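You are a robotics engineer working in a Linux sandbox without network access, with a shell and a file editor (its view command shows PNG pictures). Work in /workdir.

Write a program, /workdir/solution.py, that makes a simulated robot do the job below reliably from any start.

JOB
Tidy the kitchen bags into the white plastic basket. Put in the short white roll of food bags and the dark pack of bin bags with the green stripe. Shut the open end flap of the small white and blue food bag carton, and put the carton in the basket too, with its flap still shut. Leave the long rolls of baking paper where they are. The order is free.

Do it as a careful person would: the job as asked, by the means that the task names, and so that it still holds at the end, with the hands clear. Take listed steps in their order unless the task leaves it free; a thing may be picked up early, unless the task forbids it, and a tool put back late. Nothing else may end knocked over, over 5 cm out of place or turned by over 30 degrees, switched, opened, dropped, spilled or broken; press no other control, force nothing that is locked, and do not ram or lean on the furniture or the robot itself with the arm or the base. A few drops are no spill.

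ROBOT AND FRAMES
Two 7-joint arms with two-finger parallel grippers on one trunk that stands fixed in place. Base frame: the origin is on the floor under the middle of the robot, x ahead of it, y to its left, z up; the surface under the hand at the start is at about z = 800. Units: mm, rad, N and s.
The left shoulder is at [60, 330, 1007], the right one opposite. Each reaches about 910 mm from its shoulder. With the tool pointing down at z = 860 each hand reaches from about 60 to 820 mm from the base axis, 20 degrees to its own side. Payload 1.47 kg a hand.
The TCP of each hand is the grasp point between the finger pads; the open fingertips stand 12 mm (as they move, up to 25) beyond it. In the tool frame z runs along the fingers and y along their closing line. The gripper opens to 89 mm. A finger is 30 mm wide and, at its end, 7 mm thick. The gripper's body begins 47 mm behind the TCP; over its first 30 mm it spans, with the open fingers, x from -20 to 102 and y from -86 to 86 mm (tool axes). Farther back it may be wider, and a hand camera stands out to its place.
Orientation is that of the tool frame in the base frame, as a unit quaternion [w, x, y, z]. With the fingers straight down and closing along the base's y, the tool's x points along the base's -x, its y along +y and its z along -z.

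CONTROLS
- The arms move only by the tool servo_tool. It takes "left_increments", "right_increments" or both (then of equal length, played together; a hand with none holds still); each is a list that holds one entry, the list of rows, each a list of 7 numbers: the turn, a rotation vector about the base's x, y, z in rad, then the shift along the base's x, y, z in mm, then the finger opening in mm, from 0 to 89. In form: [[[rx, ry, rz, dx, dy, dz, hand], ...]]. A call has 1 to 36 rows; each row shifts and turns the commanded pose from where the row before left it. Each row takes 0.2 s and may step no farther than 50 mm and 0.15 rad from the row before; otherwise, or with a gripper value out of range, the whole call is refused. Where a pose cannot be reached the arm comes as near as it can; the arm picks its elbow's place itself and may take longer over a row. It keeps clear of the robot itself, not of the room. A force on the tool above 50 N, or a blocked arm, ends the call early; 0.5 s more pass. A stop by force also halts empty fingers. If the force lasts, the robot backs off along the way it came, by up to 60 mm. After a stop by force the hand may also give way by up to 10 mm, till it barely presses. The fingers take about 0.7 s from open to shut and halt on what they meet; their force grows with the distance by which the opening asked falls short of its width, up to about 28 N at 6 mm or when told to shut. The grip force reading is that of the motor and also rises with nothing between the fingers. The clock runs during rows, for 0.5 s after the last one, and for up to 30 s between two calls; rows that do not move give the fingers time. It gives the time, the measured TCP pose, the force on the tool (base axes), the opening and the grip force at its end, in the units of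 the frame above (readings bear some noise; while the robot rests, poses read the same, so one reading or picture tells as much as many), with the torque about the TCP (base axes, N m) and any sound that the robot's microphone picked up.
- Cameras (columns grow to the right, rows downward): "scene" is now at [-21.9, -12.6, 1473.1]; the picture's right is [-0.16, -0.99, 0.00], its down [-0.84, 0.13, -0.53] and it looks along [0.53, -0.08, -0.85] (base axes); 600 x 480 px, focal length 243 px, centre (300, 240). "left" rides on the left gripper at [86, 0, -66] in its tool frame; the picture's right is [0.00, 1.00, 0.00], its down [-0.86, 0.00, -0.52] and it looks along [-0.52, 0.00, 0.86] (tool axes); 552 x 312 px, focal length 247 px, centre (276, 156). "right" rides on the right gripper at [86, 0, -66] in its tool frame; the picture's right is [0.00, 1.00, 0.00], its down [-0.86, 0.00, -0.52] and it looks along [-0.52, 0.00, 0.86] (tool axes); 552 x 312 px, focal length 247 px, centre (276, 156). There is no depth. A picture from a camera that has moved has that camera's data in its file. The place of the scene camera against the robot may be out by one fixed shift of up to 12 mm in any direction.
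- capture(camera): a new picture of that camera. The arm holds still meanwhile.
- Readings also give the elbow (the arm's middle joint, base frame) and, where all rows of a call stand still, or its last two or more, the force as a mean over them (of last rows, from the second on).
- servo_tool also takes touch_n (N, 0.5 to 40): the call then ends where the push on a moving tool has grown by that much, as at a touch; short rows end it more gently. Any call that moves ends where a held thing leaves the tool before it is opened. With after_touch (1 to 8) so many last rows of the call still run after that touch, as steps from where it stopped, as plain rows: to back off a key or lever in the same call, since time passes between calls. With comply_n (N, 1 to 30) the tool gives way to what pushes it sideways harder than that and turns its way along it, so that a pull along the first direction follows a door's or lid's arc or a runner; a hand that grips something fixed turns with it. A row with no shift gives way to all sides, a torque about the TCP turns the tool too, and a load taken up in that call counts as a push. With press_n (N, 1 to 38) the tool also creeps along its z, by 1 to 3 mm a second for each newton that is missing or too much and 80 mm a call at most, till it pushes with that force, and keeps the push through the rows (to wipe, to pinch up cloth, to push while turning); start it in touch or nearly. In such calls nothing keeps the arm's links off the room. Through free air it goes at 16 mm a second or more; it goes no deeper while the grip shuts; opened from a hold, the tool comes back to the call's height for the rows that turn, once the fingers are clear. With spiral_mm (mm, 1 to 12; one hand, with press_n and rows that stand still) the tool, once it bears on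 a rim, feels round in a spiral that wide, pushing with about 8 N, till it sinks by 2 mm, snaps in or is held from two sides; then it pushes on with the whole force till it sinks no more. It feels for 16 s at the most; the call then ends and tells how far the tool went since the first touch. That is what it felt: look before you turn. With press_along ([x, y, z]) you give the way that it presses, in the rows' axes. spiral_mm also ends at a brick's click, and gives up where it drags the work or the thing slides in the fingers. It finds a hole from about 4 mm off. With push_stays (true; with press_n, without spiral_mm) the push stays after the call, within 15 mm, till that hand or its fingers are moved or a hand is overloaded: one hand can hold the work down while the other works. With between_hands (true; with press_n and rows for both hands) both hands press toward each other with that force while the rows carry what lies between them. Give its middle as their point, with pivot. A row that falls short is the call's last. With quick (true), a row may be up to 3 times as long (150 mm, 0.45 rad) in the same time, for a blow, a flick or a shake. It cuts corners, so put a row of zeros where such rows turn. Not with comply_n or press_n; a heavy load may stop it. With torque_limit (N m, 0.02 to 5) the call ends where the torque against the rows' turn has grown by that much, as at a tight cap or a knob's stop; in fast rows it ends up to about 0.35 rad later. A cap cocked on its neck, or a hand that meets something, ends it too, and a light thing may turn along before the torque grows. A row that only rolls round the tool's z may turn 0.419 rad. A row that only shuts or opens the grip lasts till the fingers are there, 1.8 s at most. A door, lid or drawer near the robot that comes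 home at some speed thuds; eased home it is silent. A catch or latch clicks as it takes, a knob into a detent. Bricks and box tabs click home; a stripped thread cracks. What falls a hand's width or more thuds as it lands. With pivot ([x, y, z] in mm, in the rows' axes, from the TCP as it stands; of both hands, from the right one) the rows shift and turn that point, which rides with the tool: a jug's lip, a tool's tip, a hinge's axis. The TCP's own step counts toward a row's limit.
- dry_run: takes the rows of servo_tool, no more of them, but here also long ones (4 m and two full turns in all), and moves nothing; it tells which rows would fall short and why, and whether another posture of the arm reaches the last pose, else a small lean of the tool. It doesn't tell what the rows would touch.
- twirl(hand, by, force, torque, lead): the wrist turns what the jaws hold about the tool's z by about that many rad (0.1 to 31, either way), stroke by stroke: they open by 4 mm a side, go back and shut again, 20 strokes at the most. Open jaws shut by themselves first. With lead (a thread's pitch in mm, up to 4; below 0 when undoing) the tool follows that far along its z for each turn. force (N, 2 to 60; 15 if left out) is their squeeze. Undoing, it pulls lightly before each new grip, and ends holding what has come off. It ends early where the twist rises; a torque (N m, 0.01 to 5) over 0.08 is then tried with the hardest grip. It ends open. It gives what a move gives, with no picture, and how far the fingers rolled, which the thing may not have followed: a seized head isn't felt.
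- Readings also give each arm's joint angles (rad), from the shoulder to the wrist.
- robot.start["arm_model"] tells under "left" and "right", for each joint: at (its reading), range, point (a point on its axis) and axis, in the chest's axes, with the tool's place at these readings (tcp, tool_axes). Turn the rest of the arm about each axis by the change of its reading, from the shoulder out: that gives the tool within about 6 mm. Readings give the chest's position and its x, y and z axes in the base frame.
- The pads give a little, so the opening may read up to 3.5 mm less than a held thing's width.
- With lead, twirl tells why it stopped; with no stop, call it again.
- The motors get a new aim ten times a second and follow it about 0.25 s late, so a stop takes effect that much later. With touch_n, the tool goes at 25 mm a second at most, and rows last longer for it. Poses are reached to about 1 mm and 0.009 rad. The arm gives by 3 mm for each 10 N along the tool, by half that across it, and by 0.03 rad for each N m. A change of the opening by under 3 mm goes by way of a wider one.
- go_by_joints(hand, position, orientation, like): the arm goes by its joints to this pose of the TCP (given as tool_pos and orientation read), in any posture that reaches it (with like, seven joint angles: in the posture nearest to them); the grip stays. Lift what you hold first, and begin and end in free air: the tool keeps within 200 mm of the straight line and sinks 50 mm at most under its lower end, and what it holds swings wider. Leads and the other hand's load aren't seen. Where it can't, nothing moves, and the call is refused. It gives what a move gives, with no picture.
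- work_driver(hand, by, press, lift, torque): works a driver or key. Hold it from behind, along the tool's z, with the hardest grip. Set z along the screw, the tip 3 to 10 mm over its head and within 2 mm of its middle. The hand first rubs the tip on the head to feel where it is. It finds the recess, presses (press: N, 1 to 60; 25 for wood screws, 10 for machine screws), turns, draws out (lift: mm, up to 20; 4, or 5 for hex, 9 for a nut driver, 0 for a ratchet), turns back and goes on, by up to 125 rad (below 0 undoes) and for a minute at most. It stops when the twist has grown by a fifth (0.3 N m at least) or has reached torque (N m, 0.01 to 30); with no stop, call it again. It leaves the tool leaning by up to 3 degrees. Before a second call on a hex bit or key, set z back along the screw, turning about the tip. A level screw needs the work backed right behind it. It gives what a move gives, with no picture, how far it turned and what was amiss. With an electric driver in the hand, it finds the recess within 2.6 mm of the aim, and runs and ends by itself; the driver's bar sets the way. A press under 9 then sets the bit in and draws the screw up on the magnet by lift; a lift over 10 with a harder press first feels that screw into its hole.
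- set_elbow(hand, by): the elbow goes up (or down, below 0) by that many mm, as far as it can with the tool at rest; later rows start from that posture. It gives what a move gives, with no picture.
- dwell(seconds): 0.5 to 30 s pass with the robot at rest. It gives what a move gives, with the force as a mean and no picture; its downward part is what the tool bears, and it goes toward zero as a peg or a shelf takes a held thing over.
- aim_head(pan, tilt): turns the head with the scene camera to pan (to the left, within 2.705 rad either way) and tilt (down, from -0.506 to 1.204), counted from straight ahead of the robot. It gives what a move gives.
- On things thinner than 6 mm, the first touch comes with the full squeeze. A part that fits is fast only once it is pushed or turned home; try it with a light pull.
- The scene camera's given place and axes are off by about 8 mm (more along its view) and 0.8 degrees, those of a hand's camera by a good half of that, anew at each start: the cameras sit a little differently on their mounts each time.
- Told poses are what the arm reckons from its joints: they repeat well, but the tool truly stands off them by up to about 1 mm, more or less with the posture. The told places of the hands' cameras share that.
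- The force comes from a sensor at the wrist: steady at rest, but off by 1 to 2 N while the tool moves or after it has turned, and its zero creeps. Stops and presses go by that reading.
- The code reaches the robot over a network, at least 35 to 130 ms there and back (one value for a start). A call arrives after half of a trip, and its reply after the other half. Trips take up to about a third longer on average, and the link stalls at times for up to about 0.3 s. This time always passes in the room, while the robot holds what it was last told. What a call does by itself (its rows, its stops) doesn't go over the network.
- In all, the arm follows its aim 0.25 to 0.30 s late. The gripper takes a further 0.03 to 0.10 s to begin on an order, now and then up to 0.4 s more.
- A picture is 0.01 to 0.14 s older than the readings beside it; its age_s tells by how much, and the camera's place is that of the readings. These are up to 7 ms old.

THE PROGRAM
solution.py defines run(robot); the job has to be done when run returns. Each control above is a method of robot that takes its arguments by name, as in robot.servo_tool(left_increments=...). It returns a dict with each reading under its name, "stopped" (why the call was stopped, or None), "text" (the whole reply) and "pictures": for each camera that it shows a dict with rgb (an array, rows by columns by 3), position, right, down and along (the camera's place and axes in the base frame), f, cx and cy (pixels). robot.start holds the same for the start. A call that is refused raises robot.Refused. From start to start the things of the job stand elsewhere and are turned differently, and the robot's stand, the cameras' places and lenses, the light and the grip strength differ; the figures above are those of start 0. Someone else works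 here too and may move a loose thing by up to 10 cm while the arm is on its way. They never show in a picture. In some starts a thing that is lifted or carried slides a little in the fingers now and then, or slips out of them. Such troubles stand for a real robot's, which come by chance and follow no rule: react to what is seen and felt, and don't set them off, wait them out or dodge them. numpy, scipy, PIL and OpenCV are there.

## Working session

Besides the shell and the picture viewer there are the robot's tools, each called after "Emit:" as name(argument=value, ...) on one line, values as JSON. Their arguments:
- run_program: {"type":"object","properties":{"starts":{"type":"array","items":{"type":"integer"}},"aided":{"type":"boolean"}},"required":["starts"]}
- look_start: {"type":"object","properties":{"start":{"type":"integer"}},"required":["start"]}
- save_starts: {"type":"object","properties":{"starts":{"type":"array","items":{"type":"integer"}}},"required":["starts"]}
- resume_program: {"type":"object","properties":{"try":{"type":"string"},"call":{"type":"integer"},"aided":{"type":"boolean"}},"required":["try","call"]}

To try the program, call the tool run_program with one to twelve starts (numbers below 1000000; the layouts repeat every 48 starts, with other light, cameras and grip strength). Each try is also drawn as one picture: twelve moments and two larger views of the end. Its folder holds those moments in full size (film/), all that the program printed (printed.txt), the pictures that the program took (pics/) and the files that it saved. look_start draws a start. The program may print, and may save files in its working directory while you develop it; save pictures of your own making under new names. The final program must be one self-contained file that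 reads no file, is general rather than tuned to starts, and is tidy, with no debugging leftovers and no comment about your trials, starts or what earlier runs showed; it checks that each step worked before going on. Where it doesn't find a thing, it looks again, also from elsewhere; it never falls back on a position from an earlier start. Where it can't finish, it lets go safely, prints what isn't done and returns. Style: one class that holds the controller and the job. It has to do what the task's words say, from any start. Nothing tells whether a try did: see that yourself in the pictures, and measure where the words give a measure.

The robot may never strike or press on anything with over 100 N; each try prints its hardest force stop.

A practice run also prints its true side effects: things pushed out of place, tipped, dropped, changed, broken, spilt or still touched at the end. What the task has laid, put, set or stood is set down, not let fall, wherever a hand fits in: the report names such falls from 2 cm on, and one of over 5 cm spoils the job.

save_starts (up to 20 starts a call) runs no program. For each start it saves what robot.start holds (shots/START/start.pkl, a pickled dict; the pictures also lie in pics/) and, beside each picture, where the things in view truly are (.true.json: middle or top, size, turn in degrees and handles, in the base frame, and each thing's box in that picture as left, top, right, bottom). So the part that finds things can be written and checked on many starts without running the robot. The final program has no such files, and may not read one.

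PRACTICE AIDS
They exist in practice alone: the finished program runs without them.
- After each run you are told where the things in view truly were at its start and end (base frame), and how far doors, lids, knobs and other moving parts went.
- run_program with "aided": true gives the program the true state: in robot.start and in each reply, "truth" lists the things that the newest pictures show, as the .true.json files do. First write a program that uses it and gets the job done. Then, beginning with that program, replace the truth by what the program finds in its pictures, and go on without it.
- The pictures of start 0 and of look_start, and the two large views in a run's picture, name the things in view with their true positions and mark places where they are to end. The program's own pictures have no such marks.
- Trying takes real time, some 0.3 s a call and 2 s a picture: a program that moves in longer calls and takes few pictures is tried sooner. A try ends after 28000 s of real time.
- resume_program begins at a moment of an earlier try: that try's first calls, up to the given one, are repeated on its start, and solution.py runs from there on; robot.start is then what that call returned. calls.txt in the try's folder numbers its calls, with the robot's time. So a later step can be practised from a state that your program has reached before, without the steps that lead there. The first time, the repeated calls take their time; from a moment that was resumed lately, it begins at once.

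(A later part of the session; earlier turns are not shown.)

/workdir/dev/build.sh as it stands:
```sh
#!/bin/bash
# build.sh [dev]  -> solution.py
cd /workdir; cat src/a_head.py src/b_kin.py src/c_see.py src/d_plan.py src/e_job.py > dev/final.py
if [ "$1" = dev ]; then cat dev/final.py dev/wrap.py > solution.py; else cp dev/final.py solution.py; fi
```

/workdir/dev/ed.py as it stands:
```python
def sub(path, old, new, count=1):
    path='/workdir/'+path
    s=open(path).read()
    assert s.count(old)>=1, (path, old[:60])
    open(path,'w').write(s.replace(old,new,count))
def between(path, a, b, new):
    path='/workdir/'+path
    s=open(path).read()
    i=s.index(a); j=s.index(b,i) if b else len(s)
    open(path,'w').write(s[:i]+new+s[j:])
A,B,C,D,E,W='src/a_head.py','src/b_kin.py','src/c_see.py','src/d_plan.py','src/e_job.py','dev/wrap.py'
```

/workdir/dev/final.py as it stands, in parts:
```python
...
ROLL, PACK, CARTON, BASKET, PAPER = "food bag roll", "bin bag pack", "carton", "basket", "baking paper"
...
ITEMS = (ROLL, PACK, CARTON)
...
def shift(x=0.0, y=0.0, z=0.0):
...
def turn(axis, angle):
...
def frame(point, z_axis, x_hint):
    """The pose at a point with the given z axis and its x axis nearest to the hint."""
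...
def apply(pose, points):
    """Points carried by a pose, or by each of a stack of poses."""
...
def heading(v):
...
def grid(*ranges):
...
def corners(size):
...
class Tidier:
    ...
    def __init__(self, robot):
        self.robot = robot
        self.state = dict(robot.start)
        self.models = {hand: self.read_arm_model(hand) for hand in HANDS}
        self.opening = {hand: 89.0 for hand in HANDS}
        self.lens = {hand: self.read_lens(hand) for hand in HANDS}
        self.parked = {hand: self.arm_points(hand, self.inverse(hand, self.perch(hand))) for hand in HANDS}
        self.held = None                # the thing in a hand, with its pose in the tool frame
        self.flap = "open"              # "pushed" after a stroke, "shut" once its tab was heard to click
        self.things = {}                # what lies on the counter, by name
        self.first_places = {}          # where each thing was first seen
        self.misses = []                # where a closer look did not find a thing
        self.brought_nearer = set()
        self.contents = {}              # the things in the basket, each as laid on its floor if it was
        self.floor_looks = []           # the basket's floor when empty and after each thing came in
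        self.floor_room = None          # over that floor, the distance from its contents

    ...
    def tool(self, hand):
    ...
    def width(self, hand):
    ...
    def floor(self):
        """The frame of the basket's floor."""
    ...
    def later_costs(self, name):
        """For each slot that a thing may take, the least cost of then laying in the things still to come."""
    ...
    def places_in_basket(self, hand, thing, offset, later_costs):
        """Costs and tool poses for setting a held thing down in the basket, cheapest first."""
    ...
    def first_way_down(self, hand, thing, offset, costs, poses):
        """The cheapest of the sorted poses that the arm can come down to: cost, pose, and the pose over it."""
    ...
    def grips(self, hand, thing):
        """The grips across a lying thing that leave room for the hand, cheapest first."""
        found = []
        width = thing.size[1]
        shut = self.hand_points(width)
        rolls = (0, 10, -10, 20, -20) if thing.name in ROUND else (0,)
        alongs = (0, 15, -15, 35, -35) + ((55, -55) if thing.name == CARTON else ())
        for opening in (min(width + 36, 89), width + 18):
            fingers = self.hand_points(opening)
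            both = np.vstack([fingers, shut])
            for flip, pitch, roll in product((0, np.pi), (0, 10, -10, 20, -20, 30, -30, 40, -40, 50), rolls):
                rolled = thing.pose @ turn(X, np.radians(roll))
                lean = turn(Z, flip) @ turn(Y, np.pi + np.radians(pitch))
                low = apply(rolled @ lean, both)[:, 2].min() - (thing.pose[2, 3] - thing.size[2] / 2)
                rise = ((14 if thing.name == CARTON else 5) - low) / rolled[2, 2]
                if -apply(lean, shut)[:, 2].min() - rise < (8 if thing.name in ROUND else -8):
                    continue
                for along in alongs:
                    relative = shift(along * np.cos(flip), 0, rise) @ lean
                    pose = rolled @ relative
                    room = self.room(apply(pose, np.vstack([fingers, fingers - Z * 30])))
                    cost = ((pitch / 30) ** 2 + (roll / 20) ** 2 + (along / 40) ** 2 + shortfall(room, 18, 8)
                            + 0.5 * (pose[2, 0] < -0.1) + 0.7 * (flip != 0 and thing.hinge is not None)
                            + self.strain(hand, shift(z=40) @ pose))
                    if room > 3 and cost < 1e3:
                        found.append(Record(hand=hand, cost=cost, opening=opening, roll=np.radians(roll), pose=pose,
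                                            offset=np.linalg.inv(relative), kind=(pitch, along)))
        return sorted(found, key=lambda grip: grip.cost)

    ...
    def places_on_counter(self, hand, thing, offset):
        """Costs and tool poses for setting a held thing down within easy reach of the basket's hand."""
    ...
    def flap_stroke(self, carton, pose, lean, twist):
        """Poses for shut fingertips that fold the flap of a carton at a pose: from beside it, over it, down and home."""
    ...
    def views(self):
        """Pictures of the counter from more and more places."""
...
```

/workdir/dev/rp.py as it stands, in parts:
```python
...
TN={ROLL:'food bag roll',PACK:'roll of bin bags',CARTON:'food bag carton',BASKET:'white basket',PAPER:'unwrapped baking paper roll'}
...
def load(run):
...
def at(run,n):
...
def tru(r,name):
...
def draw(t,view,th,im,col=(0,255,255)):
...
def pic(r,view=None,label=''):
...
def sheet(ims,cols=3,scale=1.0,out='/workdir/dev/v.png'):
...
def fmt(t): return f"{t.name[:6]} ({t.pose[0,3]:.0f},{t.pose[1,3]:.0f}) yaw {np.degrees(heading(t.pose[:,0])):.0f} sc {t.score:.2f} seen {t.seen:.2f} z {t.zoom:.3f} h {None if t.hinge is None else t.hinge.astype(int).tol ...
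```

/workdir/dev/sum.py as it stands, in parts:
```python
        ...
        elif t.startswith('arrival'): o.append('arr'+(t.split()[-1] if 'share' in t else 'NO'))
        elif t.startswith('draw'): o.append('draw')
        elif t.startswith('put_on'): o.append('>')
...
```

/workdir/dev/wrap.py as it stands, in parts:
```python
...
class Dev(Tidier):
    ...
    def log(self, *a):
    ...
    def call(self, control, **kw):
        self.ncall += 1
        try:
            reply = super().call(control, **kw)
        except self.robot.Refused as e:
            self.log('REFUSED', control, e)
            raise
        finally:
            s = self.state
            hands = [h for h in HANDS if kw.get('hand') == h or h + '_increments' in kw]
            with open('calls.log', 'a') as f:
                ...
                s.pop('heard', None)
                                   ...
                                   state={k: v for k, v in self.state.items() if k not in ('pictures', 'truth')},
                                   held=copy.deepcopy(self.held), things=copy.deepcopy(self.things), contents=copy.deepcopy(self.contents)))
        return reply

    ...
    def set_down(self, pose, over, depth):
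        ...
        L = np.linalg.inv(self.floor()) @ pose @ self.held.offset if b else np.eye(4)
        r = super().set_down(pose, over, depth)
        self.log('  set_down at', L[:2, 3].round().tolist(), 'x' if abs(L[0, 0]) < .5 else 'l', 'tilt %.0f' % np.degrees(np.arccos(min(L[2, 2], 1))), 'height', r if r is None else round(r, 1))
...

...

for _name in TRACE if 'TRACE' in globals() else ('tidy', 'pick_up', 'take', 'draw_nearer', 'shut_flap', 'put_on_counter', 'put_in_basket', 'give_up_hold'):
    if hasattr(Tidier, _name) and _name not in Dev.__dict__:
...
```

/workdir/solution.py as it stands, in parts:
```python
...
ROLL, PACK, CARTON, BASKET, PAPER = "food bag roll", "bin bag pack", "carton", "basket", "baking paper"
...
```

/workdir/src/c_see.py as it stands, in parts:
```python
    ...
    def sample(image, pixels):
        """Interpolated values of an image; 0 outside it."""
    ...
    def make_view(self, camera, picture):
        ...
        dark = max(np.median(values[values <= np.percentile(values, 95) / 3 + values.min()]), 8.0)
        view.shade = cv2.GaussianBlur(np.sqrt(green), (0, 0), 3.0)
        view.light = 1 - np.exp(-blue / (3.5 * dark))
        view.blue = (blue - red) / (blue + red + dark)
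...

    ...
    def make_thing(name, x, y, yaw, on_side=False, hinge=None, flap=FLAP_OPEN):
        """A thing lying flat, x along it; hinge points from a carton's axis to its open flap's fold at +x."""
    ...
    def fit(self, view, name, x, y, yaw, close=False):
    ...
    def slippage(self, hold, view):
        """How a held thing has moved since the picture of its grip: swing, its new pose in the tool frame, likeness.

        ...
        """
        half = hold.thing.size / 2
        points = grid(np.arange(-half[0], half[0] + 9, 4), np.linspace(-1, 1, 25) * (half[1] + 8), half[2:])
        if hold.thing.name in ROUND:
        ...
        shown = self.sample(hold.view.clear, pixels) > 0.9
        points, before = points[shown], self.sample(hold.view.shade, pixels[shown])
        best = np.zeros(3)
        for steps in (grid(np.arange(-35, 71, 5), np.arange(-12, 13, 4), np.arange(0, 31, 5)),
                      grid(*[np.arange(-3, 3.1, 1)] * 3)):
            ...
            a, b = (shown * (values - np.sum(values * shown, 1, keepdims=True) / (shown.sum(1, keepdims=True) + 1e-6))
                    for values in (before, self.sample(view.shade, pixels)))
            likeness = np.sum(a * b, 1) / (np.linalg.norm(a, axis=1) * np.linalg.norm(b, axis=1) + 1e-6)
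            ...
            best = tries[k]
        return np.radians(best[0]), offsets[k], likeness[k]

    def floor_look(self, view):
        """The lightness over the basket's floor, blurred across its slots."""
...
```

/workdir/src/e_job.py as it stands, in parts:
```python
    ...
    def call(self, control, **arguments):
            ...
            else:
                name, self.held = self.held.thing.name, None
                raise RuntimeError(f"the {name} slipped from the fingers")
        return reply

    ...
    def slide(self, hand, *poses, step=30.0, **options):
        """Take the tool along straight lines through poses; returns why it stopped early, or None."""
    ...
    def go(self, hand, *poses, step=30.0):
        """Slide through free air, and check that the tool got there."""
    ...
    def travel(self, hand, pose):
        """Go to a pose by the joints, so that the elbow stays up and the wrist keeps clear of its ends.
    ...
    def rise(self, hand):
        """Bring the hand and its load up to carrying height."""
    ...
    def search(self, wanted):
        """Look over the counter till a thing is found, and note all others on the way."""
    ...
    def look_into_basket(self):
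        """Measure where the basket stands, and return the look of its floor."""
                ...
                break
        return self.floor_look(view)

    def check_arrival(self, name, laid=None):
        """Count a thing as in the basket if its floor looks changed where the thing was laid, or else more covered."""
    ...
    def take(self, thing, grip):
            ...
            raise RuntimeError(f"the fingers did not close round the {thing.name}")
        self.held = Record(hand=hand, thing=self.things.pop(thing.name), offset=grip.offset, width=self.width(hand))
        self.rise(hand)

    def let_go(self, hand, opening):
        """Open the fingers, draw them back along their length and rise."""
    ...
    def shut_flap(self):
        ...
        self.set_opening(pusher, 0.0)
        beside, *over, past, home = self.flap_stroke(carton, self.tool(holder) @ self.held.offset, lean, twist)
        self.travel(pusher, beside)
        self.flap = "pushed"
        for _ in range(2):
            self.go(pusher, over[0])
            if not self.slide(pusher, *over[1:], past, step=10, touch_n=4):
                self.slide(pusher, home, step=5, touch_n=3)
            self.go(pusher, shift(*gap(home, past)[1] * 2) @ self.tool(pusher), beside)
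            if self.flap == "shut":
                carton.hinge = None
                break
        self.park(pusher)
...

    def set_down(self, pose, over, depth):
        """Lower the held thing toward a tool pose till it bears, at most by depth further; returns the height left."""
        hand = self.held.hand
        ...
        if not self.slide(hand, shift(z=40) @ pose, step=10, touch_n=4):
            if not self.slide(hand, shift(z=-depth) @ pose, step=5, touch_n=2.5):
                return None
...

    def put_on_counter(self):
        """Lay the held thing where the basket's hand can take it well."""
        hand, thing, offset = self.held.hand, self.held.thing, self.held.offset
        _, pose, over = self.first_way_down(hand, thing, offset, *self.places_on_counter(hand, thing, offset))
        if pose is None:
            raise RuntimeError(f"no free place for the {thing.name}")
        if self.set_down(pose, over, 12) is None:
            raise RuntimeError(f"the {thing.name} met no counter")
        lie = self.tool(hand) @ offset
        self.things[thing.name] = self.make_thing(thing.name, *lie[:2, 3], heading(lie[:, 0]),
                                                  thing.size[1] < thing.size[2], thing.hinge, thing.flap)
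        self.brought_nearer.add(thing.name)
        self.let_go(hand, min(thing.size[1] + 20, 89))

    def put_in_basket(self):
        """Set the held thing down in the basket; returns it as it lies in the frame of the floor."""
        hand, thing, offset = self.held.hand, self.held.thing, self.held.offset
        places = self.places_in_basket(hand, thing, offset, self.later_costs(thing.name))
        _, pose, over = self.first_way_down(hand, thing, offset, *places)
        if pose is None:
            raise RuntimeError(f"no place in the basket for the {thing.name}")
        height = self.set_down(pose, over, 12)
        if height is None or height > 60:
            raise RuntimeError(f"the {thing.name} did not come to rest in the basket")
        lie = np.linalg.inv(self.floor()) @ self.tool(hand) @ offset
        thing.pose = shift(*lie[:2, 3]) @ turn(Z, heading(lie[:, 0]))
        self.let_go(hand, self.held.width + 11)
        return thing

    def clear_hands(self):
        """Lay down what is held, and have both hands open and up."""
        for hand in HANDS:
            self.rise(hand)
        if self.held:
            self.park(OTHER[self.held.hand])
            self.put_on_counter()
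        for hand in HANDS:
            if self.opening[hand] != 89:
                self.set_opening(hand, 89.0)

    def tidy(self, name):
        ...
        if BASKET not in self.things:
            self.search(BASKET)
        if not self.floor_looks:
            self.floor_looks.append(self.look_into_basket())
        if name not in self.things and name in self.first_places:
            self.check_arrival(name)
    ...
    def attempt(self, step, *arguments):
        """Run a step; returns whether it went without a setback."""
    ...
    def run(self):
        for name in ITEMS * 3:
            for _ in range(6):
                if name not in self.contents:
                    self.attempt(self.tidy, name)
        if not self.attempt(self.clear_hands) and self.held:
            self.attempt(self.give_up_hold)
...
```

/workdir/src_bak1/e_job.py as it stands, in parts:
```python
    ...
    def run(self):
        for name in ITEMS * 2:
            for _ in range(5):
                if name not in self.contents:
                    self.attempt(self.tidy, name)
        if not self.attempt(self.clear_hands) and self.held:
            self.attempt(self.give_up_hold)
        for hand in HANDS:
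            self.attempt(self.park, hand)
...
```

```bash
cd /workdir/dev; python3 - <<'E'
from ed import *
sub(C,'grid(np.arange(-35, 71, 5), np.arange(-12, 13, 4), np.arange(0, 31, 5))','grid(np.arange(-70, 51, 5), np.arange(-12, 13, 4), np.arange(0, 31, 5))')
sub(C,'''since the picture of its grip: swing, its new pose in the tool frame, likeness.''','''since the picture of its grip: its swing and its new pose in the tool frame.''')
sub(C,'''        return np.radians(best[0]), offsets[k], likeness[k]''','''        return np.radians(best[0]), offsets[k]''')
sub(D,'(along / 40) ** 2','(along / 28) ** 2')
sub(E,'''        self.held = Record(hand=hand, thing=self.things.pop(thing.name), offset=grip.offset, width=self.width(hand))
        self.rise(hand)
''','''        self.held = Record(hand=hand, view=self.look(hand), tool=self.tool(hand), width=self.width(hand),
                           thing=self.things.pop(thing.name), gripped=grip.offset, offset=grip.offset)
        self.rise(hand)

    def check_hold(self):
        """Measure anew how the held thing sits in the fingers; returns by how much it has swung."""
        swing, self.held.offset = self.slippage(self.held, self.look(self.held.hand))
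        return abs(swing)
''')
sub(E,'''        self.travel(pusher, beside)
        self.flap = "pushed"
        for _ in range(2):
            self.go(pusher, over[0])
''','''        self.flap = "pushed"
        for first in (True, False):
            if self.check_hold() > 0.3:
                break
            beside, *over, past, home = self.flap_stroke(carton, self.tool(holder) @ self.held.offset, lean, twist)
            if first:
                self.travel(pusher, beside)
            self.go(pusher, over[0])
''')
sub(E,'''        beside, *over, past, home = self.flap_stroke(carton, self.tool(holder) @ self.held.offset, lean, twist)
        self.flap = "pushed"
''','')
sub(E,'''            self.go(pusher, over[0])
''','''            self.flap = "pushed"
            self.go(pusher, over[0])
''')
between(E,'    def put_on_counter(self):','    def clear_hands(self):','''    def put_on_counter(self):
        """Lay the held thing where the basket's hand can take it well."""
        hand, thing, gripped = self.held.hand, self.held.thing, self.held.gripped
        swing = self.check_hold()
        self.rise(hand)
        _, pose, over = self.first_way_down(hand, thing, self.held.offset, *self.places_on_counter(hand, thing, gripped))
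        if pose is None:
            raise RuntimeError(f"no free place for the {thing.name}")
        height = self.set_down(pose, over)
        if height is None:
            raise RuntimeError(f"the {thing.name} met no counter")
        if height > 18 and max(swing, self.check_hold()) > 0.15:
            self.lay_flat(pose, height)
        lie = self.tool(hand) @ gripped
        self.things[thing.name] = self.make_thing(thing.name, *lie[:2, 3], heading(lie[:, 0]),
                                                  thing.size[1] < thing.size[2], thing.hinge, thing.flap)
        self.brought_nearer.add(thing.name)
        self.let_go(hand, min(thing.size[1] + 20, 89))

    def lay_flat(self, pose, height):
        """Draw a thing that has swung in the fingers away from the end it stands on, pressing it down lightly."""
        hand, thing = self.held.hand, self.held.thing
        hanging, lying = (apply(pose @ offset, corners(thing.size * [1, 0, 1])) for offset in (self.held.offset, self.held.gripped))
        way = (hanging - lying)[np.argmin(hanging[:, 2])] * [1, 1, 0]
        rows = max(height / 3, 6)
        self.slide(hand, shift(*way) @ self.tool(hand), step=np.linalg.norm(way) / rows + 0.01, press_n=6, press_along=[0, 0, -1])
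        self.slide(hand, shift(z=pose[2, 3] - self.tool(hand)[2, 3]) @ self.tool(hand), step=5, touch_n=3)

    def put_in_basket(self):
        """Set the held thing down in the basket; returns it as it lies in the frame of the floor."""
        hand, thing, offset = self.held.hand, self.held.thing, self.held.offset
        places = self.places_in_basket(hand, thing, offset, self.later_costs(thing.name))
        _, pose, over = self.first_way_down(hand, thing, offset, *places)
        if pose is None:
            raise RuntimeError(f"no place in the basket for the {thing.name}")
        height = self.set_down(pose, over)
        if height is None or height > 60 or (height > 18 and self.check_hold() > 0.2):
            self.basket_sure = False
            raise RuntimeError(f"the {thing.name} did not come to rest in the basket")
        lie = np.linalg.inv(self.floor()) @ self.tool(hand) @ offset
        thing.pose = shift(*lie[:2, 3]) @ turn(Z, heading(lie[:, 0]))
        self.let_go(hand, self.held.width + 11)
        return thing

''')
sub(E,'''    def set_down(self, pose, over, depth):
        """Lower the held thing toward a tool pose till it bears, at most by depth further; returns the height left."""''','''    def set_down(self, pose, over):
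        """Lower the held thing toward a tool pose till it bears; returns the height left, or None if it never did."""''')
sub(E,'shift(z=-depth) @ pose','shift(z=-15) @ pose')
sub(W,'def set_down(self, pose, over, depth):','def set_down(self, pose, over):')
sub(W,'super().set_down(pose, over, depth)','super().set_down(pose, over)')
sub(W,'''    def check_arrival(''','''    def check_hold(self):
        r = super().check_hold()
        N = self.held.offset @ np.linalg.inv(self.held.gripped)
        self.log('  hold %.0f %.0f %.0f' % (np.degrees(np.arctan2(N[0, 2], N[0, 0])), N[0, 3], N[2, 3]))
        return r

    def check_arrival(''')
sub(W,"'give_up_hold')","'give_up_hold', 'lay_flat')")
sub(W,"held=copy.deepcopy(self.held)","held=self.held and copy.deepcopy(Record(**{k: v for k, v in vars(self.held).items() if k != 'view'}))")
sub(A,'''        self.misses = []  ''','''        self.basket_sure = False        # whether the basket is known to stand where it was last seen
        self.slips = 0
        self.misses = []  ''')
sub(E,'''                name, self.held = self.held.thing.name, None
''','''                name, self.held = self.held.thing.name, None
                self.slips += 1
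''')
sub(E,'''        if not self.floor_looks:
            self.floor_looks.append(self.look_into_basket())
''','''        if not self.basket_sure:
            look = self.look_into_basket()
            self.floor_looks = self.floor_looks or [look]
''')
sub(E,'''                break
        return self.floor_look(view)''','''                break
        self.basket_sure = True
        return self.floor_look(view)''')
sub(E,'''        for name in ITEMS * 3:
            for _ in range(6):
                if name not in self.contents:
                    self.attempt(self.tidy, name)
''','''        for name in ITEMS * 2:
            self.slips = 0
            for goes in range(12):
                if name in self.contents or goes - self.slips > 3:
                    break
                self.attempt(self.tidy, name)
''')
E
sed -i "s/        elif t.startswith('draw'): o.append('draw')/        elif t.startswith('draw'): o.append('draw')\n        elif t.startswith('lay_flat'): o.append('LAYFLAT')\n        elif t.startswith('hold'): o.append('h'+(','.join(t.split()[1:]) if max(abs(float(x)) for x in t.split()[1:])>2 else ''))/" sum.py
./build.sh dev; sed -n '/def shut_flap/,/def set_down/p' ../src/e_job.py
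```

```text
    def shut_flap(self):
        """Fold the held carton's flap with the other hand's fingertips till its tab clicks home."""
        holder, carton = self.held.hand, self.held.thing
        pusher = OTHER[holder]
        pose, lean, twist = self.choose_flap_stroke(holder, carton, self.held.offset)
        self.travel(holder, pose)
        self.set_opening(pusher, 0.0)
        for first in (True, False):
            if self.check_hold() > 0.3:
                break
            beside, *over, past, home = self.flap_stroke(carton, self.tool(holder) @ self.held.offset, lean, twist)
            if first:
                self.travel(pusher, beside)
            self.flap = "pushed"
            self.go(pusher, over[0])
            if not self.slide(pusher, *over[1:], past, step=10, touch_n=4):
                self.slide(pusher, home, step=5, touch_n=3)
            self.go(pusher, shift(*gap(home, past)[1] * 2) @ self.tool(pusher), beside)
            if self.flap == "shut":
                carton.hinge = None
                break
        self.park(pusher)
        self.set_opening(pusher, 89.0)

    def set_down(self, pose, over):Traceback (most recent call last):
  File "<stdin>", line 97, in <module>
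  File "/workdir/dev/ed.py", line 4, in sub
    assert s.count(old)>=1, (path, old[:60])
           ^^^^^^^^^^^^^^^
AssertionError: ('/workdir/src/a_head.py', '        self.misses = []  ')
```

```bash
cd /workdir/dev; python3 - <<'E'
from ed import *
sub(B,'''        self.misses = []  ''','''        self.basket_sure = False        # whether the basket is known to stand where it was last seen
        self.slips = 0                  # how often the thing now being tidied has left the fingers
        self.misses = []  ''')
sub(E,'''                name, self.held = self.held.thing.name, None
''','''                name, self.held = self.held.thing.name, None
                self.slips += 1
''')
sub(E,'''        if not self.floor_looks:
            self.floor_looks.append(self.look_into_basket())
''','''        if not self.basket_sure:
            look = self.look_into_basket()
            self.floor_looks = self.floor_looks or [look]
''')
sub(E,'''                break
        return self.floor_look(view)''','''                break
        self.basket_sure = True
        return self.floor_look(view)''')
sub(E,'''        for name in ITEMS * 3:
            for _ in range(6):
                if name not in self.contents:
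                    self.attempt(self.tidy, name)
''','''        for name in ITEMS * 2:
            self.slips = 0
            for goes in range(12):
                if name in self.contents or goes - self.slips > 3:
                    break
                self.attempt(self.tidy, name)
''')
sub(E,'''            self.search(BASKET)
''','''            self.basket_sure = False
            self.search(BASKET)
''')
E
grep -n "hold" sum.py | head -2; ./build.sh dev; python3 -c "import ast;ast.parse(open('/workdir/solution.py').read())"; sed -n '/def tidy/,/def attempt/p' ../src/e_job.py
```

```text
17:        elif t.startswith('hold'): o.append('h'+(','.join(t.split()[1:]) if max(abs(float(x)) for x in t.split()[1:])>2 else ''))
    def tidy(self, name):
        """One go at bringing a thing into the basket."""
        self.clear_hands()
        if BASKET not in self.things:
            self.basket_sure = False
            self.search(BASKET)
        if not self.basket_sure:
            look = self.look_into_basket()
            self.floor_looks = self.floor_looks or [look]
        if name not in self.things and name in self.first_places:
            self.check_arrival(name)
            if name in self.contents:
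                return
        if name not in self.things:
            self.search(name)
        direct = self.pick_up(name)
        if direct and self.held.thing.hinge is not None:
            self.shut_flap()
        if direct and self.held.thing.hinge is None:
            self.check_arrival(name, self.put_in_basket())
        else:
            self.put_on_counter()

    def attempt(self, step, *arguments):
```

Emit:
run_program(starts=[47,33,41,28,36,44], aided=true)

```text
start 47: the program ran to its end; ended at 200 s after 105 calls; force stops 0; side effects: none; picture: runs/023_start47/film.png
truly, at the start (base frame, mm): food bag roll middle [473.0, 192.0, 820.0], turned -128.0 degrees; white basket top [754.0, -384.0, 804.0], turned -23.0 degrees; carton flap middle [676.0, 40.0, 857.0], turned to 99.2 degrees (shut 0.0, open 170.0); food bag carton middle [759.0, 128.0, 826.0], turned -133.0 degrees; roll of bin bags middle [353.0, 408.0, 826.0], turned 159.0 degrees; front dust tab middle [681.0, 76.0, 827.0], turned to 0.0 degrees (shut 0.0, open 150.0)
truly, at the end (base frame, mm): food bag roll middle [660.0, -345.0, 825.0], turned -113.0 degrees; white basket top [754.0, -384.0, 804.0], turned -23.0 degrees; carton flap middle [674.0, -394.0, 828.0], turned to 0.0 degrees (shut 0.0, open 170.0); food bag carton middle [760.0, -429.0, 830.0], turned 158.0 degrees; roll of bin bags middle [811.0, -356.0, 830.0], turned 155.0 degrees
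truly, parts that move: carton flap turns from 0 (shut) to 170 (open) degrees: 99.2 at the start, -0 to 99.2 on the way, 0 at the end; front dust tab turns from 0 (shut) to 150 (open) degrees: 0 at the start, 0 to 0 on the way, 0 at the end; kitchen scale tare button slides from 0 (shut) to 2 (open) mm: -0 at the start, -0 to -0 on the way, -0 at the end; second drawer slides from 0 (shut) to 595 (open) mm: 0 at the start, 0 to 0 on the way, 0 at the end; third drawer slides from 0 (shut) to 595 (open) mm: 0 at the start, 0 to 0 on the way, 0 at the end

start 33: the program ran to its end; ended at 366 s after 199 calls; force stops 0; side effects: none; picture: runs/023_start33/film.png
truly, at the start (base frame, mm): food bag roll middle [372.0, 46.0, 820.0], turned 2.0 degrees; white basket top [786.0, -329.0, 804.0], turned -81.0 degrees; carton flap middle [816.0, -1.0, 857.0], turned to 99.2 degrees (shut 0.0, open 170.0); food bag carton middle [760.0, 106.0, 826.0], turned -62.0 degrees; roll of bin bags middle [320.0, 296.0, 826.0], turned 102.0 degrees; unwrapped baking paper roll middle [665.0, 288.0, 825.0], turned 0.0 degrees
truly, at the end (base frame, mm): food bag roll middle [770.0, -253.0, 825.0], turned -171.0 degrees; food bag carton middle [797.0, -419.0, 830.0], turned -171.0 degrees; roll of bin bags middle [787.0, -330.0, 829.0], turned 8.0 degrees
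truly, parts that move: carton flap turns from 0 (shut) to 170 (open) degrees: 99.2 at the start, -0 to 99.2 on the way, 0 at the end; front dust tab turns from 0 (shut) to 150 (open) degrees: 0 at the start, 0 to 1.7 on the way, 1.7 at the end; second drawer slides from 0 (shut) to 595 (open) mm: 0 at the start, 0 to 0 on the way, 0 at the end; kitchen scale tare button slides from 0 (shut) to 2 (open) mm: -0 at the start, -0 to -0 on the way, -0 at the end; top drawer slides from 0 (shut) to 595 (open) mm: 0 at the start, 0 to 0 on the way, 0 at the end; third drawer slides from 0 (shut) to 595 (open) mm: 0 at the start, 0 to 0 on the way, 0 at the end; rear dust tab turns from 0 (shut) to 150 (open) degrees: 1.3 at the start, 1.3 to 1.3 on the way, 1.3 at the end
Setback 44 the bin bag pack slipped from the fingers
Setback 65 the bin bag pack slipped from the fingers
Setback 131 the carton slipped from the fingers

start 41: the program ran to its end; ended at 244 s after 137 calls; force stops 0; side effects: none; picture: runs/023_start41/film.png
truly, at the start (base frame, mm): food bag roll middle [475.0, -281.0, 820.0], turned 173.0 degrees; carton flap middle [709.0, -357.0, 857.0], turned to 99.2 degrees (shut 0.0, open 170.0); food bag carton middle [756.0, -469.0, 826.0], turned 113.0 degrees; roll of bin bags middle [340.0, -149.0, 826.0], turned 25.0 degrees; white basket middle [120.0, -585.0, 857.0], turned 45.0 degrees
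truly, at the end (base frame, mm): food bag roll middle [189.0, -507.0, 825.0], turned -45.0 degrees; white basket top [120.0, -585.0, 804.0], turned 45.0 degrees; carton flap middle [193.0, -574.0, 828.0], turned to 0.0 degrees (shut 0.0, open 170.0); food bag carton middle [127.0, -640.0, 830.0], turned 45.0 degrees; roll of bin bags middle [63.0, -572.0, 830.0], turned 43.0 degrees; white basket middle [120.0, -585.0, 857.0], turned 45.0 degrees
truly, parts that move: carton flap turns from 0 (shut) to 170 (open) degrees: 99.2 at the start, -0 to 99.2 on the way, 0 at the end; rear dust tab turns from 0 (shut) to 150 (open) degrees: 0 at the start, 0 to 0 on the way, 0 at the end; top drawer slides from 0 (shut) to 595 (open) mm: 0 at the start, 0 to 0 on the way, 0 at the end; second drawer slides from 0 (shut) to 595 (open) mm: 0 at the start, 0 to 0 on the way, 0 at the end; third drawer slides from 0 (shut) to 595 (open) mm: 0 at the start, 0 to 0 on the way, 0 at the end; end cupboard door turns from 0 (shut) to 108 (open) degrees: 0 at the start, 0 to 0 on the way, 0 at the end; kitchen scale tare button slides from 0 (shut) to 2 (open) mm: -0 at the start, -0 to -0 on the way, -0 at the end

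start 28: the program ran to its end; ended at 353 s after 206 calls; force stops 0; side effects: none; picture: runs/023_start28/film.png
truly, at the start (base frame, mm): food bag roll middle [535.0, 100.0, 820.0], turned -145.0 degrees; white basket top [565.0, -391.0, 804.0], turned -173.0 degrees; carton flap middle [888.0, 269.0, 857.0], turned to 99.2 degrees (shut 0.0, open 170.0); food bag carton middle [856.0, 153.0, 826.0], turned 75.0 degrees; roll of bin bags middle [374.0, 130.0, 826.0], turned 82.0 degrees; white basket middle [565.0, -391.0, 857.0], turned -173.0 degrees
truly, at the end (base frame, mm): food bag roll middle [474.0, -405.0, 825.0], turned -84.0 degrees; white basket top [565.0, -391.0, 804.0], turned -173.0 degrees; carton flap middle [703.0, -326.0, 828.0], turned to 0.0 degrees (shut 0.0, open 170.0); food bag carton middle [611.0, -338.0, 830.0], turned 8.0 degrees; roll of bin bags middle [614.0, -429.0, 830.0], turned -173.0 degrees
truly, parts that move: carton flap turns from 0 (shut) to 170 (open) degrees: 99.2 at the start, -0 to 99.6 on the way, 0 at the end; second drawer slides from 0 (shut) to 595 (open) mm: 0 at the start, 0 to 0 on the way, 0 at the end; third drawer slides from 0 (shut) to 595 (open) mm: 0 at the start, 0 to 0 on the way, 0 at the end; end cupboard door turns from 0 (shut) to 108 (open) degrees: 0 at the start, 0 to 0 on the way, 0 at the end; top drawer slides from 0 (shut) to 595 (open) mm: 0 at the start, 0 to 0 on the way, 0 at the end; kitchen scale tare button slides from 0 (shut) to 2 (open) mm: -0 at the start, -0 to -0 on the way, -0 at the end; rear dust tab turns from 0 (shut) to 150 (open) degrees: 0.1 at the start, 0.1 to 0.1 on the way, 0.1 at the end
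Setback 37 the bin bag pack slipped from the fingers
Setback 56 the bin bag pack slipped from the fingers
Setback 74 the bin bag pack slipped from the fingers
Setback 94 the bin bag pack slipped from the fingers
Setback 143 the carton slipped from the fingers
Setback 164 the left hand cannot reach a pose

start 36: the program ran to its end; ended at 247 s after 133 calls; force stops 0; side effects: none; picture: runs/023_start36/film.png
truly, at the start (base frame, mm): food bag roll middle [612.0, 84.0, 820.0], turned -40.0 degrees; white basket top [504.0, -337.0, 804.0], turned -20.0 degrees; carton flap middle [864.0, 296.0, 857.0], turned to 99.5 degrees (shut 0.0, open 170.0); food bag carton middle [837.0, 178.0, 826.0], turned 77.0 degrees; roll of bin bags middle [359.0, 212.0, 826.0], turned 87.0 degrees; white basket middle [504.0, -337.0, 857.0], turned -20.0 degrees; unwrapped baking paper roll middle [665.0, 319.0, 825.0], turned 0.0 degrees
truly, at the end (base frame, mm): food bag roll middle [421.0, -303.0, 825.0], turned 70.0 degrees; white basket top [504.0, -337.0, 804.0], turned -20.0 degrees; carton flap middle [463.0, -271.0, 828.0], turned to 0.0 degrees (shut 0.0, open 170.0); food bag carton middle [550.0, -303.0, 830.0], turned 160.0 degrees; roll of bin bags middle [527.0, -396.0, 830.0], turned 160.0 degrees
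truly, parts that move: carton flap turns from 0 (shut) to 170 (open) degrees: 99.5 at the start, -0 to 103.7 on the way, 0 at the end; top drawer slides from 0 (shut) to 595 (open) mm: 0 at the start, 0 to 0 on the way, 0 at the end; kitchen scale tare button slides from 0 (shut) to 2 (open) mm: -0 at the start, -0 to -0 on the way, -0 at the end; second drawer slides from 0 (shut) to 595 (open) mm: 0 at the start, 0 to 0 on the way, 0 at the end; end cupboard door turns from 0 (shut) to 108 (open) degrees: 0 at the start, 0 to 0 on the way, 0 at the end
Setback 60 the carton is not where it was seen

start 44: the program ran to its end; ended at 373 s after 215 calls; force stops 0; side effects: none; picture: runs/023_start44/film.png
truly, at the start (base frame, mm): food bag roll middle [407.0, 73.0, 820.0], turned -31.0 degrees; white basket top [714.0, -308.0, 804.0], turned 93.0 degrees; carton flap middle [805.0, 98.0, 857.0], turned to 99.2 degrees (shut 0.0, open 170.0); food bag carton middle [857.0, 207.0, 826.0], turned -115.0 degrees; roll of bin bags middle [320.0, 218.0, 826.0], turned 4.0 degrees
truly, at the end (base frame, mm): food bag roll middle [722.0, -414.0, 824.0], turned 2.0 degrees; carton flap middle [757.0, -371.0, 828.0], turned to 0.0 degrees (shut 0.0, open 170.0); food bag carton middle [754.0, -278.0, 830.0], turned -88.0 degrees; roll of bin bags middle [662.0, -264.0, 830.0], turned 92.0 degrees
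truly, parts that move: carton flap turns from 0 (shut) to 170 (open) degrees: 99.2 at the start, -0 to 99.2 on the way, 0 at the end; top drawer slides from 0 (shut) to 595 (open) mm: 0 at the start, 0 to 0 on the way, 0 at the end; second drawer slides from 0 (shut) to 595 (open) mm: 0 at the start, 0 to 0 on the way, 0 at the end; kitchen scale tare button slides from 0 (shut) to 2 (open) mm: -0 at the start, -0 to -0 on the way, -0 at the end
Setback 76 the carton slipped from the fingers
Setback 167 the carton slipped from the fingers
```

```bash
cd /workdir/dev; python3 sum.py 023 | cut -c1-400
```

```text
023_start28 |R sdx7.7 arr1.22 |P 
   !37 the bin bag pack slipped from the fingers
   |P arrNO 
   !56 the bin bag pack slipped from the fingers
   |P arrNO 
   !74 the bin bag pack slipped from the fingers
   |P arrNO 
   !94 the bin bag pack slipped from the fingers
   |P arrNO sdl2.7 c:basket@119(0.77 e3,1,-0) arr1.21 |C draw STOP@127 c:carton@136(0.7 e-1,-6,0 [0,0,1]65) 
   !143 the carton slipped from the fingers
   |C arrNO c:carton@154(0.75 e0,-4,-0 [0,0,1]65) h9,-9,21 
   !164 the left hand cannot reach a pose
   |C > h9,-9,21 sdl28.4 h10,3,12 LAYFLAT h <click@192> sdl1.3 arr0.48 [206  353]cpu 37
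023_start33 |R c:roll@11(0.78 e-2,-1,0) NB@13[-50,19] sdx4.1 arr1.38 |P 
   !44 the bin bag pack slipped from the fingers
   |P arrNO > h 
   !65 the bin bag pack slipped from the fingers
   |P arrNO c:pack@79(1.0 e5,10,0) > h2,1,4 sdl6.9 |P sdx0.5 arr1.13 |C > h STOP@128 
   !131 the carton slipped from the fingers
   |C arrNO f:carton@142(0.91 e0,12,0 [0,0,1]65) c:carton@146(0.91 e2,-1,0 [0,0,1]48) > h sdx0.7 |C c:carton@166(0.91 e0,-0,-0 [0,0,1]48) NB@168[0,-0] c:carton@171(0.91 e-0,-1,0 [0,0,1]48) h <click@184> sdx-4.0 arr0.85 [199  366]cpu 32
023_start36 |R c:roll@11(0.75 e-3,4,0) sdx1.5 arr0.75 |P sdl1.7 arr0.47 |C draw STOP@53 
   !60 the carton is not where it was seen
   |C arrNO draw STOP@76 c:carton@81(0.71 e7,4,0 [0,0,1]82) NB@83[7,4] c:carton@86(0.74 e8,3,0 [0,0,1]82) > h sdl0.4 |C h5,12,5 <click@117> sdl-7.2 arr0.99 [133  247]cpu 26
023_start41 |R sdx0.7 arr0.66 |P sdl5.6 arr0.59 |C f:carton@59(0.75 e31,-14,1 [0,0,1]65) h19,4,24 > h19,4,24 sdl4.5 |C h34,-14,31 > h34,-14,31 sdx0.1 |C h-3,10,-2 <click@121> sdl12.9 arr1.11 [137  244]cpu 26
023_start44 |R sdx0.6 arr0.79 |P STOP@29 c:pack@31(1.0 e9,10,0) NB@33[-25,-43] c:pack@36(1.0 e9,13,0) sdl2.5 arr2.06 |C draw c:carton@62(0.99 e1,-9,-0 [0,0,1]82) STOP@64 
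   !76 the carton slipped from the fingers
   |C arrNO f:carton@87(0.99 e32,8,-0 [0,0,1]65) > h1,-7,0 sdx0.4 |C c:carton@110(0.89 e-2,-6,-1 [0,0,1]65) h38,-15,20 > h38,-15,20 sdx3.4 |C c:carton@131(0.75 e-2,-6,-1 [0,0,1]65) h37,-9,14 > h37,-9,14 sdx-0.9 |C c:carton@152(0.76 e-3,-6,-1 [0,0,1]48) h37,-15,19 > h37,-15,19 
   !167 the carton slipped from the fingers
   |C arrNO f:carton@177(0.9 e36,8,-179 [0,0,1]99) c:carton@181(0.83 e-6,-4,-180 [0,0,1]48) c:carton@183(0.65 e-39,-4,-0 [0,0,1]30) c:carton@185(0.91 e9,5,-0 [0,0,1]48) c:carton@187(0.91 e6,4,-0 [0,0,1]48) h0,14,0 <click@200> sdl0.9 arr0.85 [215  373]cpu 37
023_start47 |R c:basket@8(1.0 e9,-2,-0) sdx0.3 c:basket@27(0.95 e9,-1,0) arr0.85 |P sdl6.8 arr0.79 |C > h sdl1.6 |C c:carton@77(0.87 e5,1,0 [0,0,1]82) h <click@90> sdl-3.9 arr0.71 [105  200]cpu 17
```

```bash
cd /workdir/dev; grep -h -E 'stopped|REFUSED' ../runs/023*/log.txt | cut -c1-170; cat > t6.py <<'E'
from rp import *
import re
def holds(pat):
    for run in sorted(glob.glob(f'/workdir/runs/{pat}*')):
        d=load(run+'/views.pkl'); ref=None
        L=open(run+'/log.txt').read()
        ns=[int(m) for m in re.findall(r'\[ *(\d+) +\d+\] +hold',L)]
        vs=d['views']
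        for i,v in enumerate(vs):
            if v['n'] in ns:
                ref=[u for u in vs[:i] if u['held'] is None][-1]
                t0,rv,_=at(run+'/views.pkl',ref['n']); t,view,r=at(run+'/views.pkl',v['n'])
                hold=Record(**vars(r['held']),view=rv)
                T=[q for q in r['truth'] or [] if q['name']==TN[hold.thing.name]]
                yield run[-11:],t,hold,view,ref,r,(T[0] if T else None)
if __name__=='__main__':
    ims=[]
    for run,t,hold,view,ref,r,T in holds(sys.argv[1]):
        s,o=t.slippage(hold,view)[:2]; N=o@np.linalg.inv(hold.gripped); h=hold.hand
        nom=t.tool(h)@hold.gripped; est=t.tool(h)@o
        bad=abs(s)>.06 or np.abs(N[:3,3]).max()>4
        if bad or (T and T['tilt']>4):
            print(run,r['n'],hold.thing.name[:6],'est %.0f %.0f %.0f'%(np.degrees(s),N[0,3],N[2,3]),'true tilt',T and T['tilt'],'dz',T and round(nom[2,3]-T['centre'][2]),'nominal tilt %.0f'%np.degrees(np.arccos(min(1,nom[2,2]))))
            ims+=[pic(ref,None,run),pic(r)]
    if ims: sheet(ims[:24],6,.48)
E
python3 t6.py 023
```

```text
[127  218]     stopped servo_tool stopped in row 7 (left hand): TOUCH; the c [[-0.2, -0.1, 0.9], [0.1, 0.2, -0.2]]
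[128  230]    REFUSED go_by_joints it found no way there; nothing moved
[ 53   99]     stopped servo_tool stopped in row 7 (left hand): TOUCH; the c [[0.0, 0.2, 0.8], [-1.8, 1.7, 3.7]]
[ 76  141]     stopped servo_tool stopped in row 8 (left hand): TOUCH; the c [[-0.3, 0.0, 0.8], [-1.6, 1.8, 3.8]]
[ 29   58]    REFUSED go_by_joints it found no way there; nothing moved
[ 64  118]     stopped servo_tool stopped in row 7 (left hand): TOUCH; the c [[0.0, -0.2, 0.9], [0.6, 1.2, -0.8]]
023_start28 164 carton est 9 -9 21 true tilt 12 dz 12 nominal tilt 0
023_start28 166 carton est 9 -9 21 true tilt 12 dz 12 nominal tilt 0
023_start28 170 carton est 10 3 12 true tilt 8 dz 11 nominal tilt 1
023_start33 86 bin ba est 2 1 4 true tilt 38 dz 6 nominal tilt 0
023_start33 127 carton est 0 0 0 true tilt 6 dz 0 nominal tilt 6
023_start36 113 carton est 5 12 5 true tilt 0 dz -1 nominal tilt 0
023_start41 73 carton est 19 4 24 true tilt 1 dz 5 nominal tilt 0
023_start41 75 carton est 19 4 24 true tilt 1 dz 5 nominal tilt 0
023_start41 94 carton est 34 -14 31 true tilt 1 dz 1 nominal tilt 0
023_start41 96 carton est 34 -14 31 true tilt 1 dz 1 nominal tilt 0
023_start41 115 carton est -3 10 -2 true tilt 0 dz 1 nominal tilt 0
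023_start44 97 carton est 1 -7 0 true tilt 0 dz 1 nominal tilt 0
023_start44 119 carton est 38 -15 20 true tilt 0 dz 0 nominal tilt 0
023_start44 121 carton est 38 -15 20 true tilt 0 dz 0 nominal tilt 0
023_start44 140 carton est 37 -9 14 true tilt 0 dz 0 nominal tilt 0
023_start44 142 carton est 37 -9 14 true tilt 0 dz 0 nominal tilt 0
023_start44 161 carton est 37 -15 19 true tilt 1 dz 0 nominal tilt 0
023_start44 163 carton est 37 -15 19 true tilt 1 dz 0 nominal tilt 0
023_start44 196 carton est 0 14 0 true tilt 0 dz 1 nominal tilt 0
023_start47 63 carton est 0 0 0 true tilt 7 dz 2 nominal tilt 6
```

View /workdir/dev/v.png

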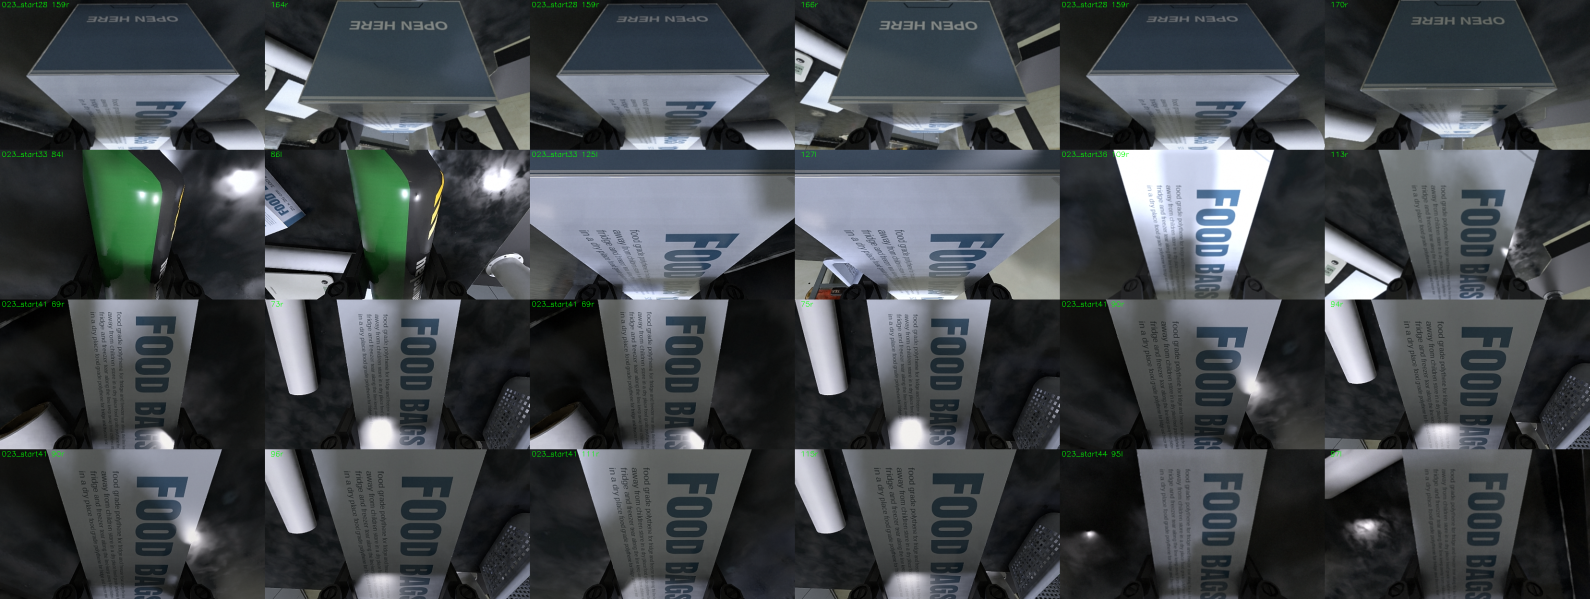

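```bash
cd /workdir/dev; cat > t7.py <<'E'
from t6 import *
cases=[]
d=load('022_start2')
for v in d['views']:
    if 'tag' not in v: continue
    t,view,r=at('022_start2',v['n']); h=v['camera']
    if v['tag']=='ref': hold=Record(thing=v['thing'],view=view,tool=t.tool(h),gripped=v['offset']); ref=v; continue
    M=v['offset']@np.linalg.inv(hold.gripped)
    cases.append((t,hold,view,ref,v,np.degrees(np.arctan2(M[0,2],M[0,0]))))
for run,t,hold,view,ref,r,T in holds('023'):
    if r['n'] in (166,75,96,121,142,163): continue
    cases.append((t,hold,view,ref,r,{164:12,170:8}.get(r['n'],0) if '28' in run else 0))
def feat(rec,s1,s2,k,mix):
    g=cv2.GaussianBlur(rec['picture']['rgb'][:,:,1].astype(np.float32),(0,0),s1); L=np.log(g+25)
    return np.tanh((L-cv2.GaussianBlur(L,(0,0),s2))/k)+mix*L
print('true ',' '.join('%3.0f'%c[-1] for c in cases))
for par in eval(sys.argv[1]):
    out=[]
    for t,hold,view,ref,r,tr in cases:
        hold.view.shade=feat(ref,*par); view.shade=feat(r,*par)
        out.append(np.degrees(t.slippage(hold,view)[0]))
    print('     ',' '.join('%3.0f'%o for o in out),par)
E
python3 t7.py '[(3,14,.08,0),(3,25,.08,0)]' > a.txt & python3 t7.py '[(4,25,.15,0),(3,25,.08,.7),(2,40,.05,0)]' > b.txt; wait; cat a.txt b.txt
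```

```text
true   -0  -0 -12  15  35  50   0   0 -12  15 -28   0   0 -12  15 -28  35  12   8   0   0   0   0   0   0   0   0   0   0   0   0   0   0   0   0   0   0
       -3  -4  -7   8  13  32   1   1 -12  11 -42   0  -1 -13  18 -28  14   9  28   0   0  18   0   0   0   0   0   7   0   0   0   1   1   0   0   2   2 (3, 14, 0.08, 0)
       -3  -5  -8   8  14  30   1   0 -15  11 -45   0  -2 -14  18 -28  21   9  32   1   0   1   0   0   0   0   1   3   2   0   0   1   1   0   3   3   2 (3, 25, 0.08, 0)
true   -0  -0 -12  15  35  50   0   0 -12  15 -28   0   0 -12  15 -28  35  12   8   0   0   0   0   0   0   0   0   0   0   0   0   0   0   0   0   0   0
       -2  -3  -8   8  14  30   1   0 -14  11 -42  -1  -1 -15  16 -28  21   9  28   1   0  -3   0  -1   0   0   1  -2   8   1   0   1   1   0   3   3   2 (4, 25, 0.15, 0)
       -3  -5  -8   8  34  52   1   0 -15  10 -45   0  -1 -14  18 -28  39   9  31   1   0   1   0   0   0   0   1  -3  12   0   0   1   1   0   3   3   1 (3, 25, 0.08, 0.7)
       -2  -2 -12   7  36  27   1   1 -16  11 -45   0  -1 -14  17 -28  39  11  41   1   0   1   0   0   0   0   0  -1   0   0   0   0   0   0   3   3   3 (2, 40, 0.05, 0)
```

```bash
cd /workdir/dev; python3 - <<'E'
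from ed import *
sub(C,'''        view.shade = cv2.GaussianBlur(np.sqrt(green), (0, 0), 3.0)
''','''        view.shade = np.log(cv2.GaussianBlur(green, (0, 0), 2.0) + 25)
''')
sub(C,'''        half = hold.thing.size / 2
        points = grid(np.arange(-half[0]''','''        first, now = (np.tanh((v.shade - cv2.GaussianBlur(v.shade, (0, 0), 40)) / 0.05) for v in (hold.view, view))
        half = hold.thing.size / 2
        points = grid(np.arange(-half[0]''')
sub(C,'self.sample(hold.view.shade, pixels[shown])','self.sample(first, pixels[shown])')
sub(C,'self.sample(view.shade, pixels)','self.sample(now, pixels)')
E
./build.sh dev; awk '{n=substr($0,2,3)+0} n>=45 && n<=86' ../runs/023_start36/log.txt | cut -c1-150 | grep -v grip; python3 - <<'E'
from rp import *
ims=[]
for run,n in (('023_start36',58),('023_start36',60),('023_start36',81),('023_start44',181),('023_start44',183),('023_start44',185),('023_start28',136),('023_start44',131),('023_start44',31)):
    try: t,v,r=at(run,n)
    except Exception as e: print(run,n,e); continue
    name=PACK if n==31 else CARTON
    b=t.things[name]; im=pic(r,None,run[-7:])
    th=t.fit(v,name,*b.pose[:2,3],heading(b.pose[:,0]),close=True); draw(t,v,th,im); ims.append(im); print(n,fmt(th),tru(r,name),[q['now'] for q in r['truth'] if q['name']=='carton flap'])
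sheet(ims,3,.85)
E
```

```text
[ 45   86]     close right basket (505,-337) y160 sc 0.98 seen 0.78 z0.99  | err [1.0, -0.0] dyaw -0.4
[ 45   86]     arrival bin bag pack True True share 0.47
[ 45   86]  tidy carton
[ 45   86]   pick_up carton
[ 45   86]    draw_nearer carton
[ 51   95]       close left carton (834,184) y77 sc 0.83 seen 1.00 z1.01 h[0, 0, 1]99  | err [-3.0, 6.0] dyaw -0.1
[ 53   99]     stopped servo_tool stopped in row 7 (left hand): TOUCH; the c [[0.0, 0.2, 0.8], [-1.8, 1.7, 3.7]]
[ 60  113]  SETBACK the carton is not where it was seen
[ 60  113]  tidy carton
[ 65  122]     close right basket (505,-337) y160 sc 0.98 seen 0.79 z0.99  | err [1.0, -0.0] dyaw -0.4
[ 65  122]     arrival carton False False 
[ 70  126]     found carton (856,186) y75 sc 0.95 seen 1.00 z1.01 h[0, 0, 1]99  | err [21.0, 8.0] dyaw 0.4
[ 70  126]   pick_up carton
[ 70  126]    draw_nearer carton
[ 74  136]       close left carton (832,184) y75 sc 0.84 seen 1.00 z1.02 h[0, 0, 1]99  | err [-3.0, 6.0] dyaw 0.3
[ 76  141]     stopped servo_tool stopped in row 8 (left hand): TOUCH; the c [[-0.3, 0.0, 0.8], [-1.6, 1.8, 3.8]]
[ 81  153]      close left carton (691,210) y72 sc 0.71 seen 1.00 z1.04 h[0, 0, 1]82  | err [7.0, 4.0] dyaw 0.3
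[ 83  156]      NOT BELOW  | err [7.0, 4.0] dyaw 0.3
[ 86  158]      close left carton (692,209) y72 sc 0.74 seen 1.00 z1.04 h[0, 0, 1]82  | err [8.0, 3.0] dyaw 0.1
58 carton (680,229) yaw 90 sc 0.04 seen 1.00 z 0.999 h [0, 1, 0] side (array([835., 178., 826.]), np.float64(1.3089969389957472)) [103.7]
60 carton (644,132) yaw -110 sc 0.02 seen 1.00 z 1.000 h [0, -1, 0] side (array([835., 178., 826.]), np.float64(1.3089969389957472)) [103.7]
81 carton (691,210) yaw 72 sc 0.71 seen 1.00 z 1.036 h [0, 0, 1]  (array([684., 206., 826.]), np.float64(1.2566370614359172)) [103.6]
181 carton (516,56) yaw 180 sc 0.83 seen 1.00 z 1.033 h [0, 0, 1]  (array([522.,  60., 826.]), np.float64(0.0)) [37.2]
183 carton (483,56) yaw -0 sc 0.65 seen 1.00 z 1.039 h [0, 0, 1]  (array([522.,  60., 826.]), np.float64(0.0)) [37.2]
185 carton (531,65) yaw -0 sc 0.91 seen 1.00 z 1.053 h [0, 0, 1]  (array([522.,  60., 826.]), np.float64(0.0)) [37.2]
136 carton (658,139) yaw 74 sc 0.70 seen 1.00 z 1.019 h [0, 0, 1]  (array([659., 145., 826.]), np.float64(1.2915436464758039)) [99.6]
131 carton (530,56) yaw -151 sc 0.73 seen 1.00 z 1.029 h [0, 0, 1]  (array([532.,  63., 826.]), np.float64(-2.6179938779914944)) [58.2]
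31 bin ba (329,228) yaw 4 sc 1.00 seen 1.00 z 1.000 h None  (array([320., 218., 826.]), np.float64(0.06981317007977318)) [99.2]
```

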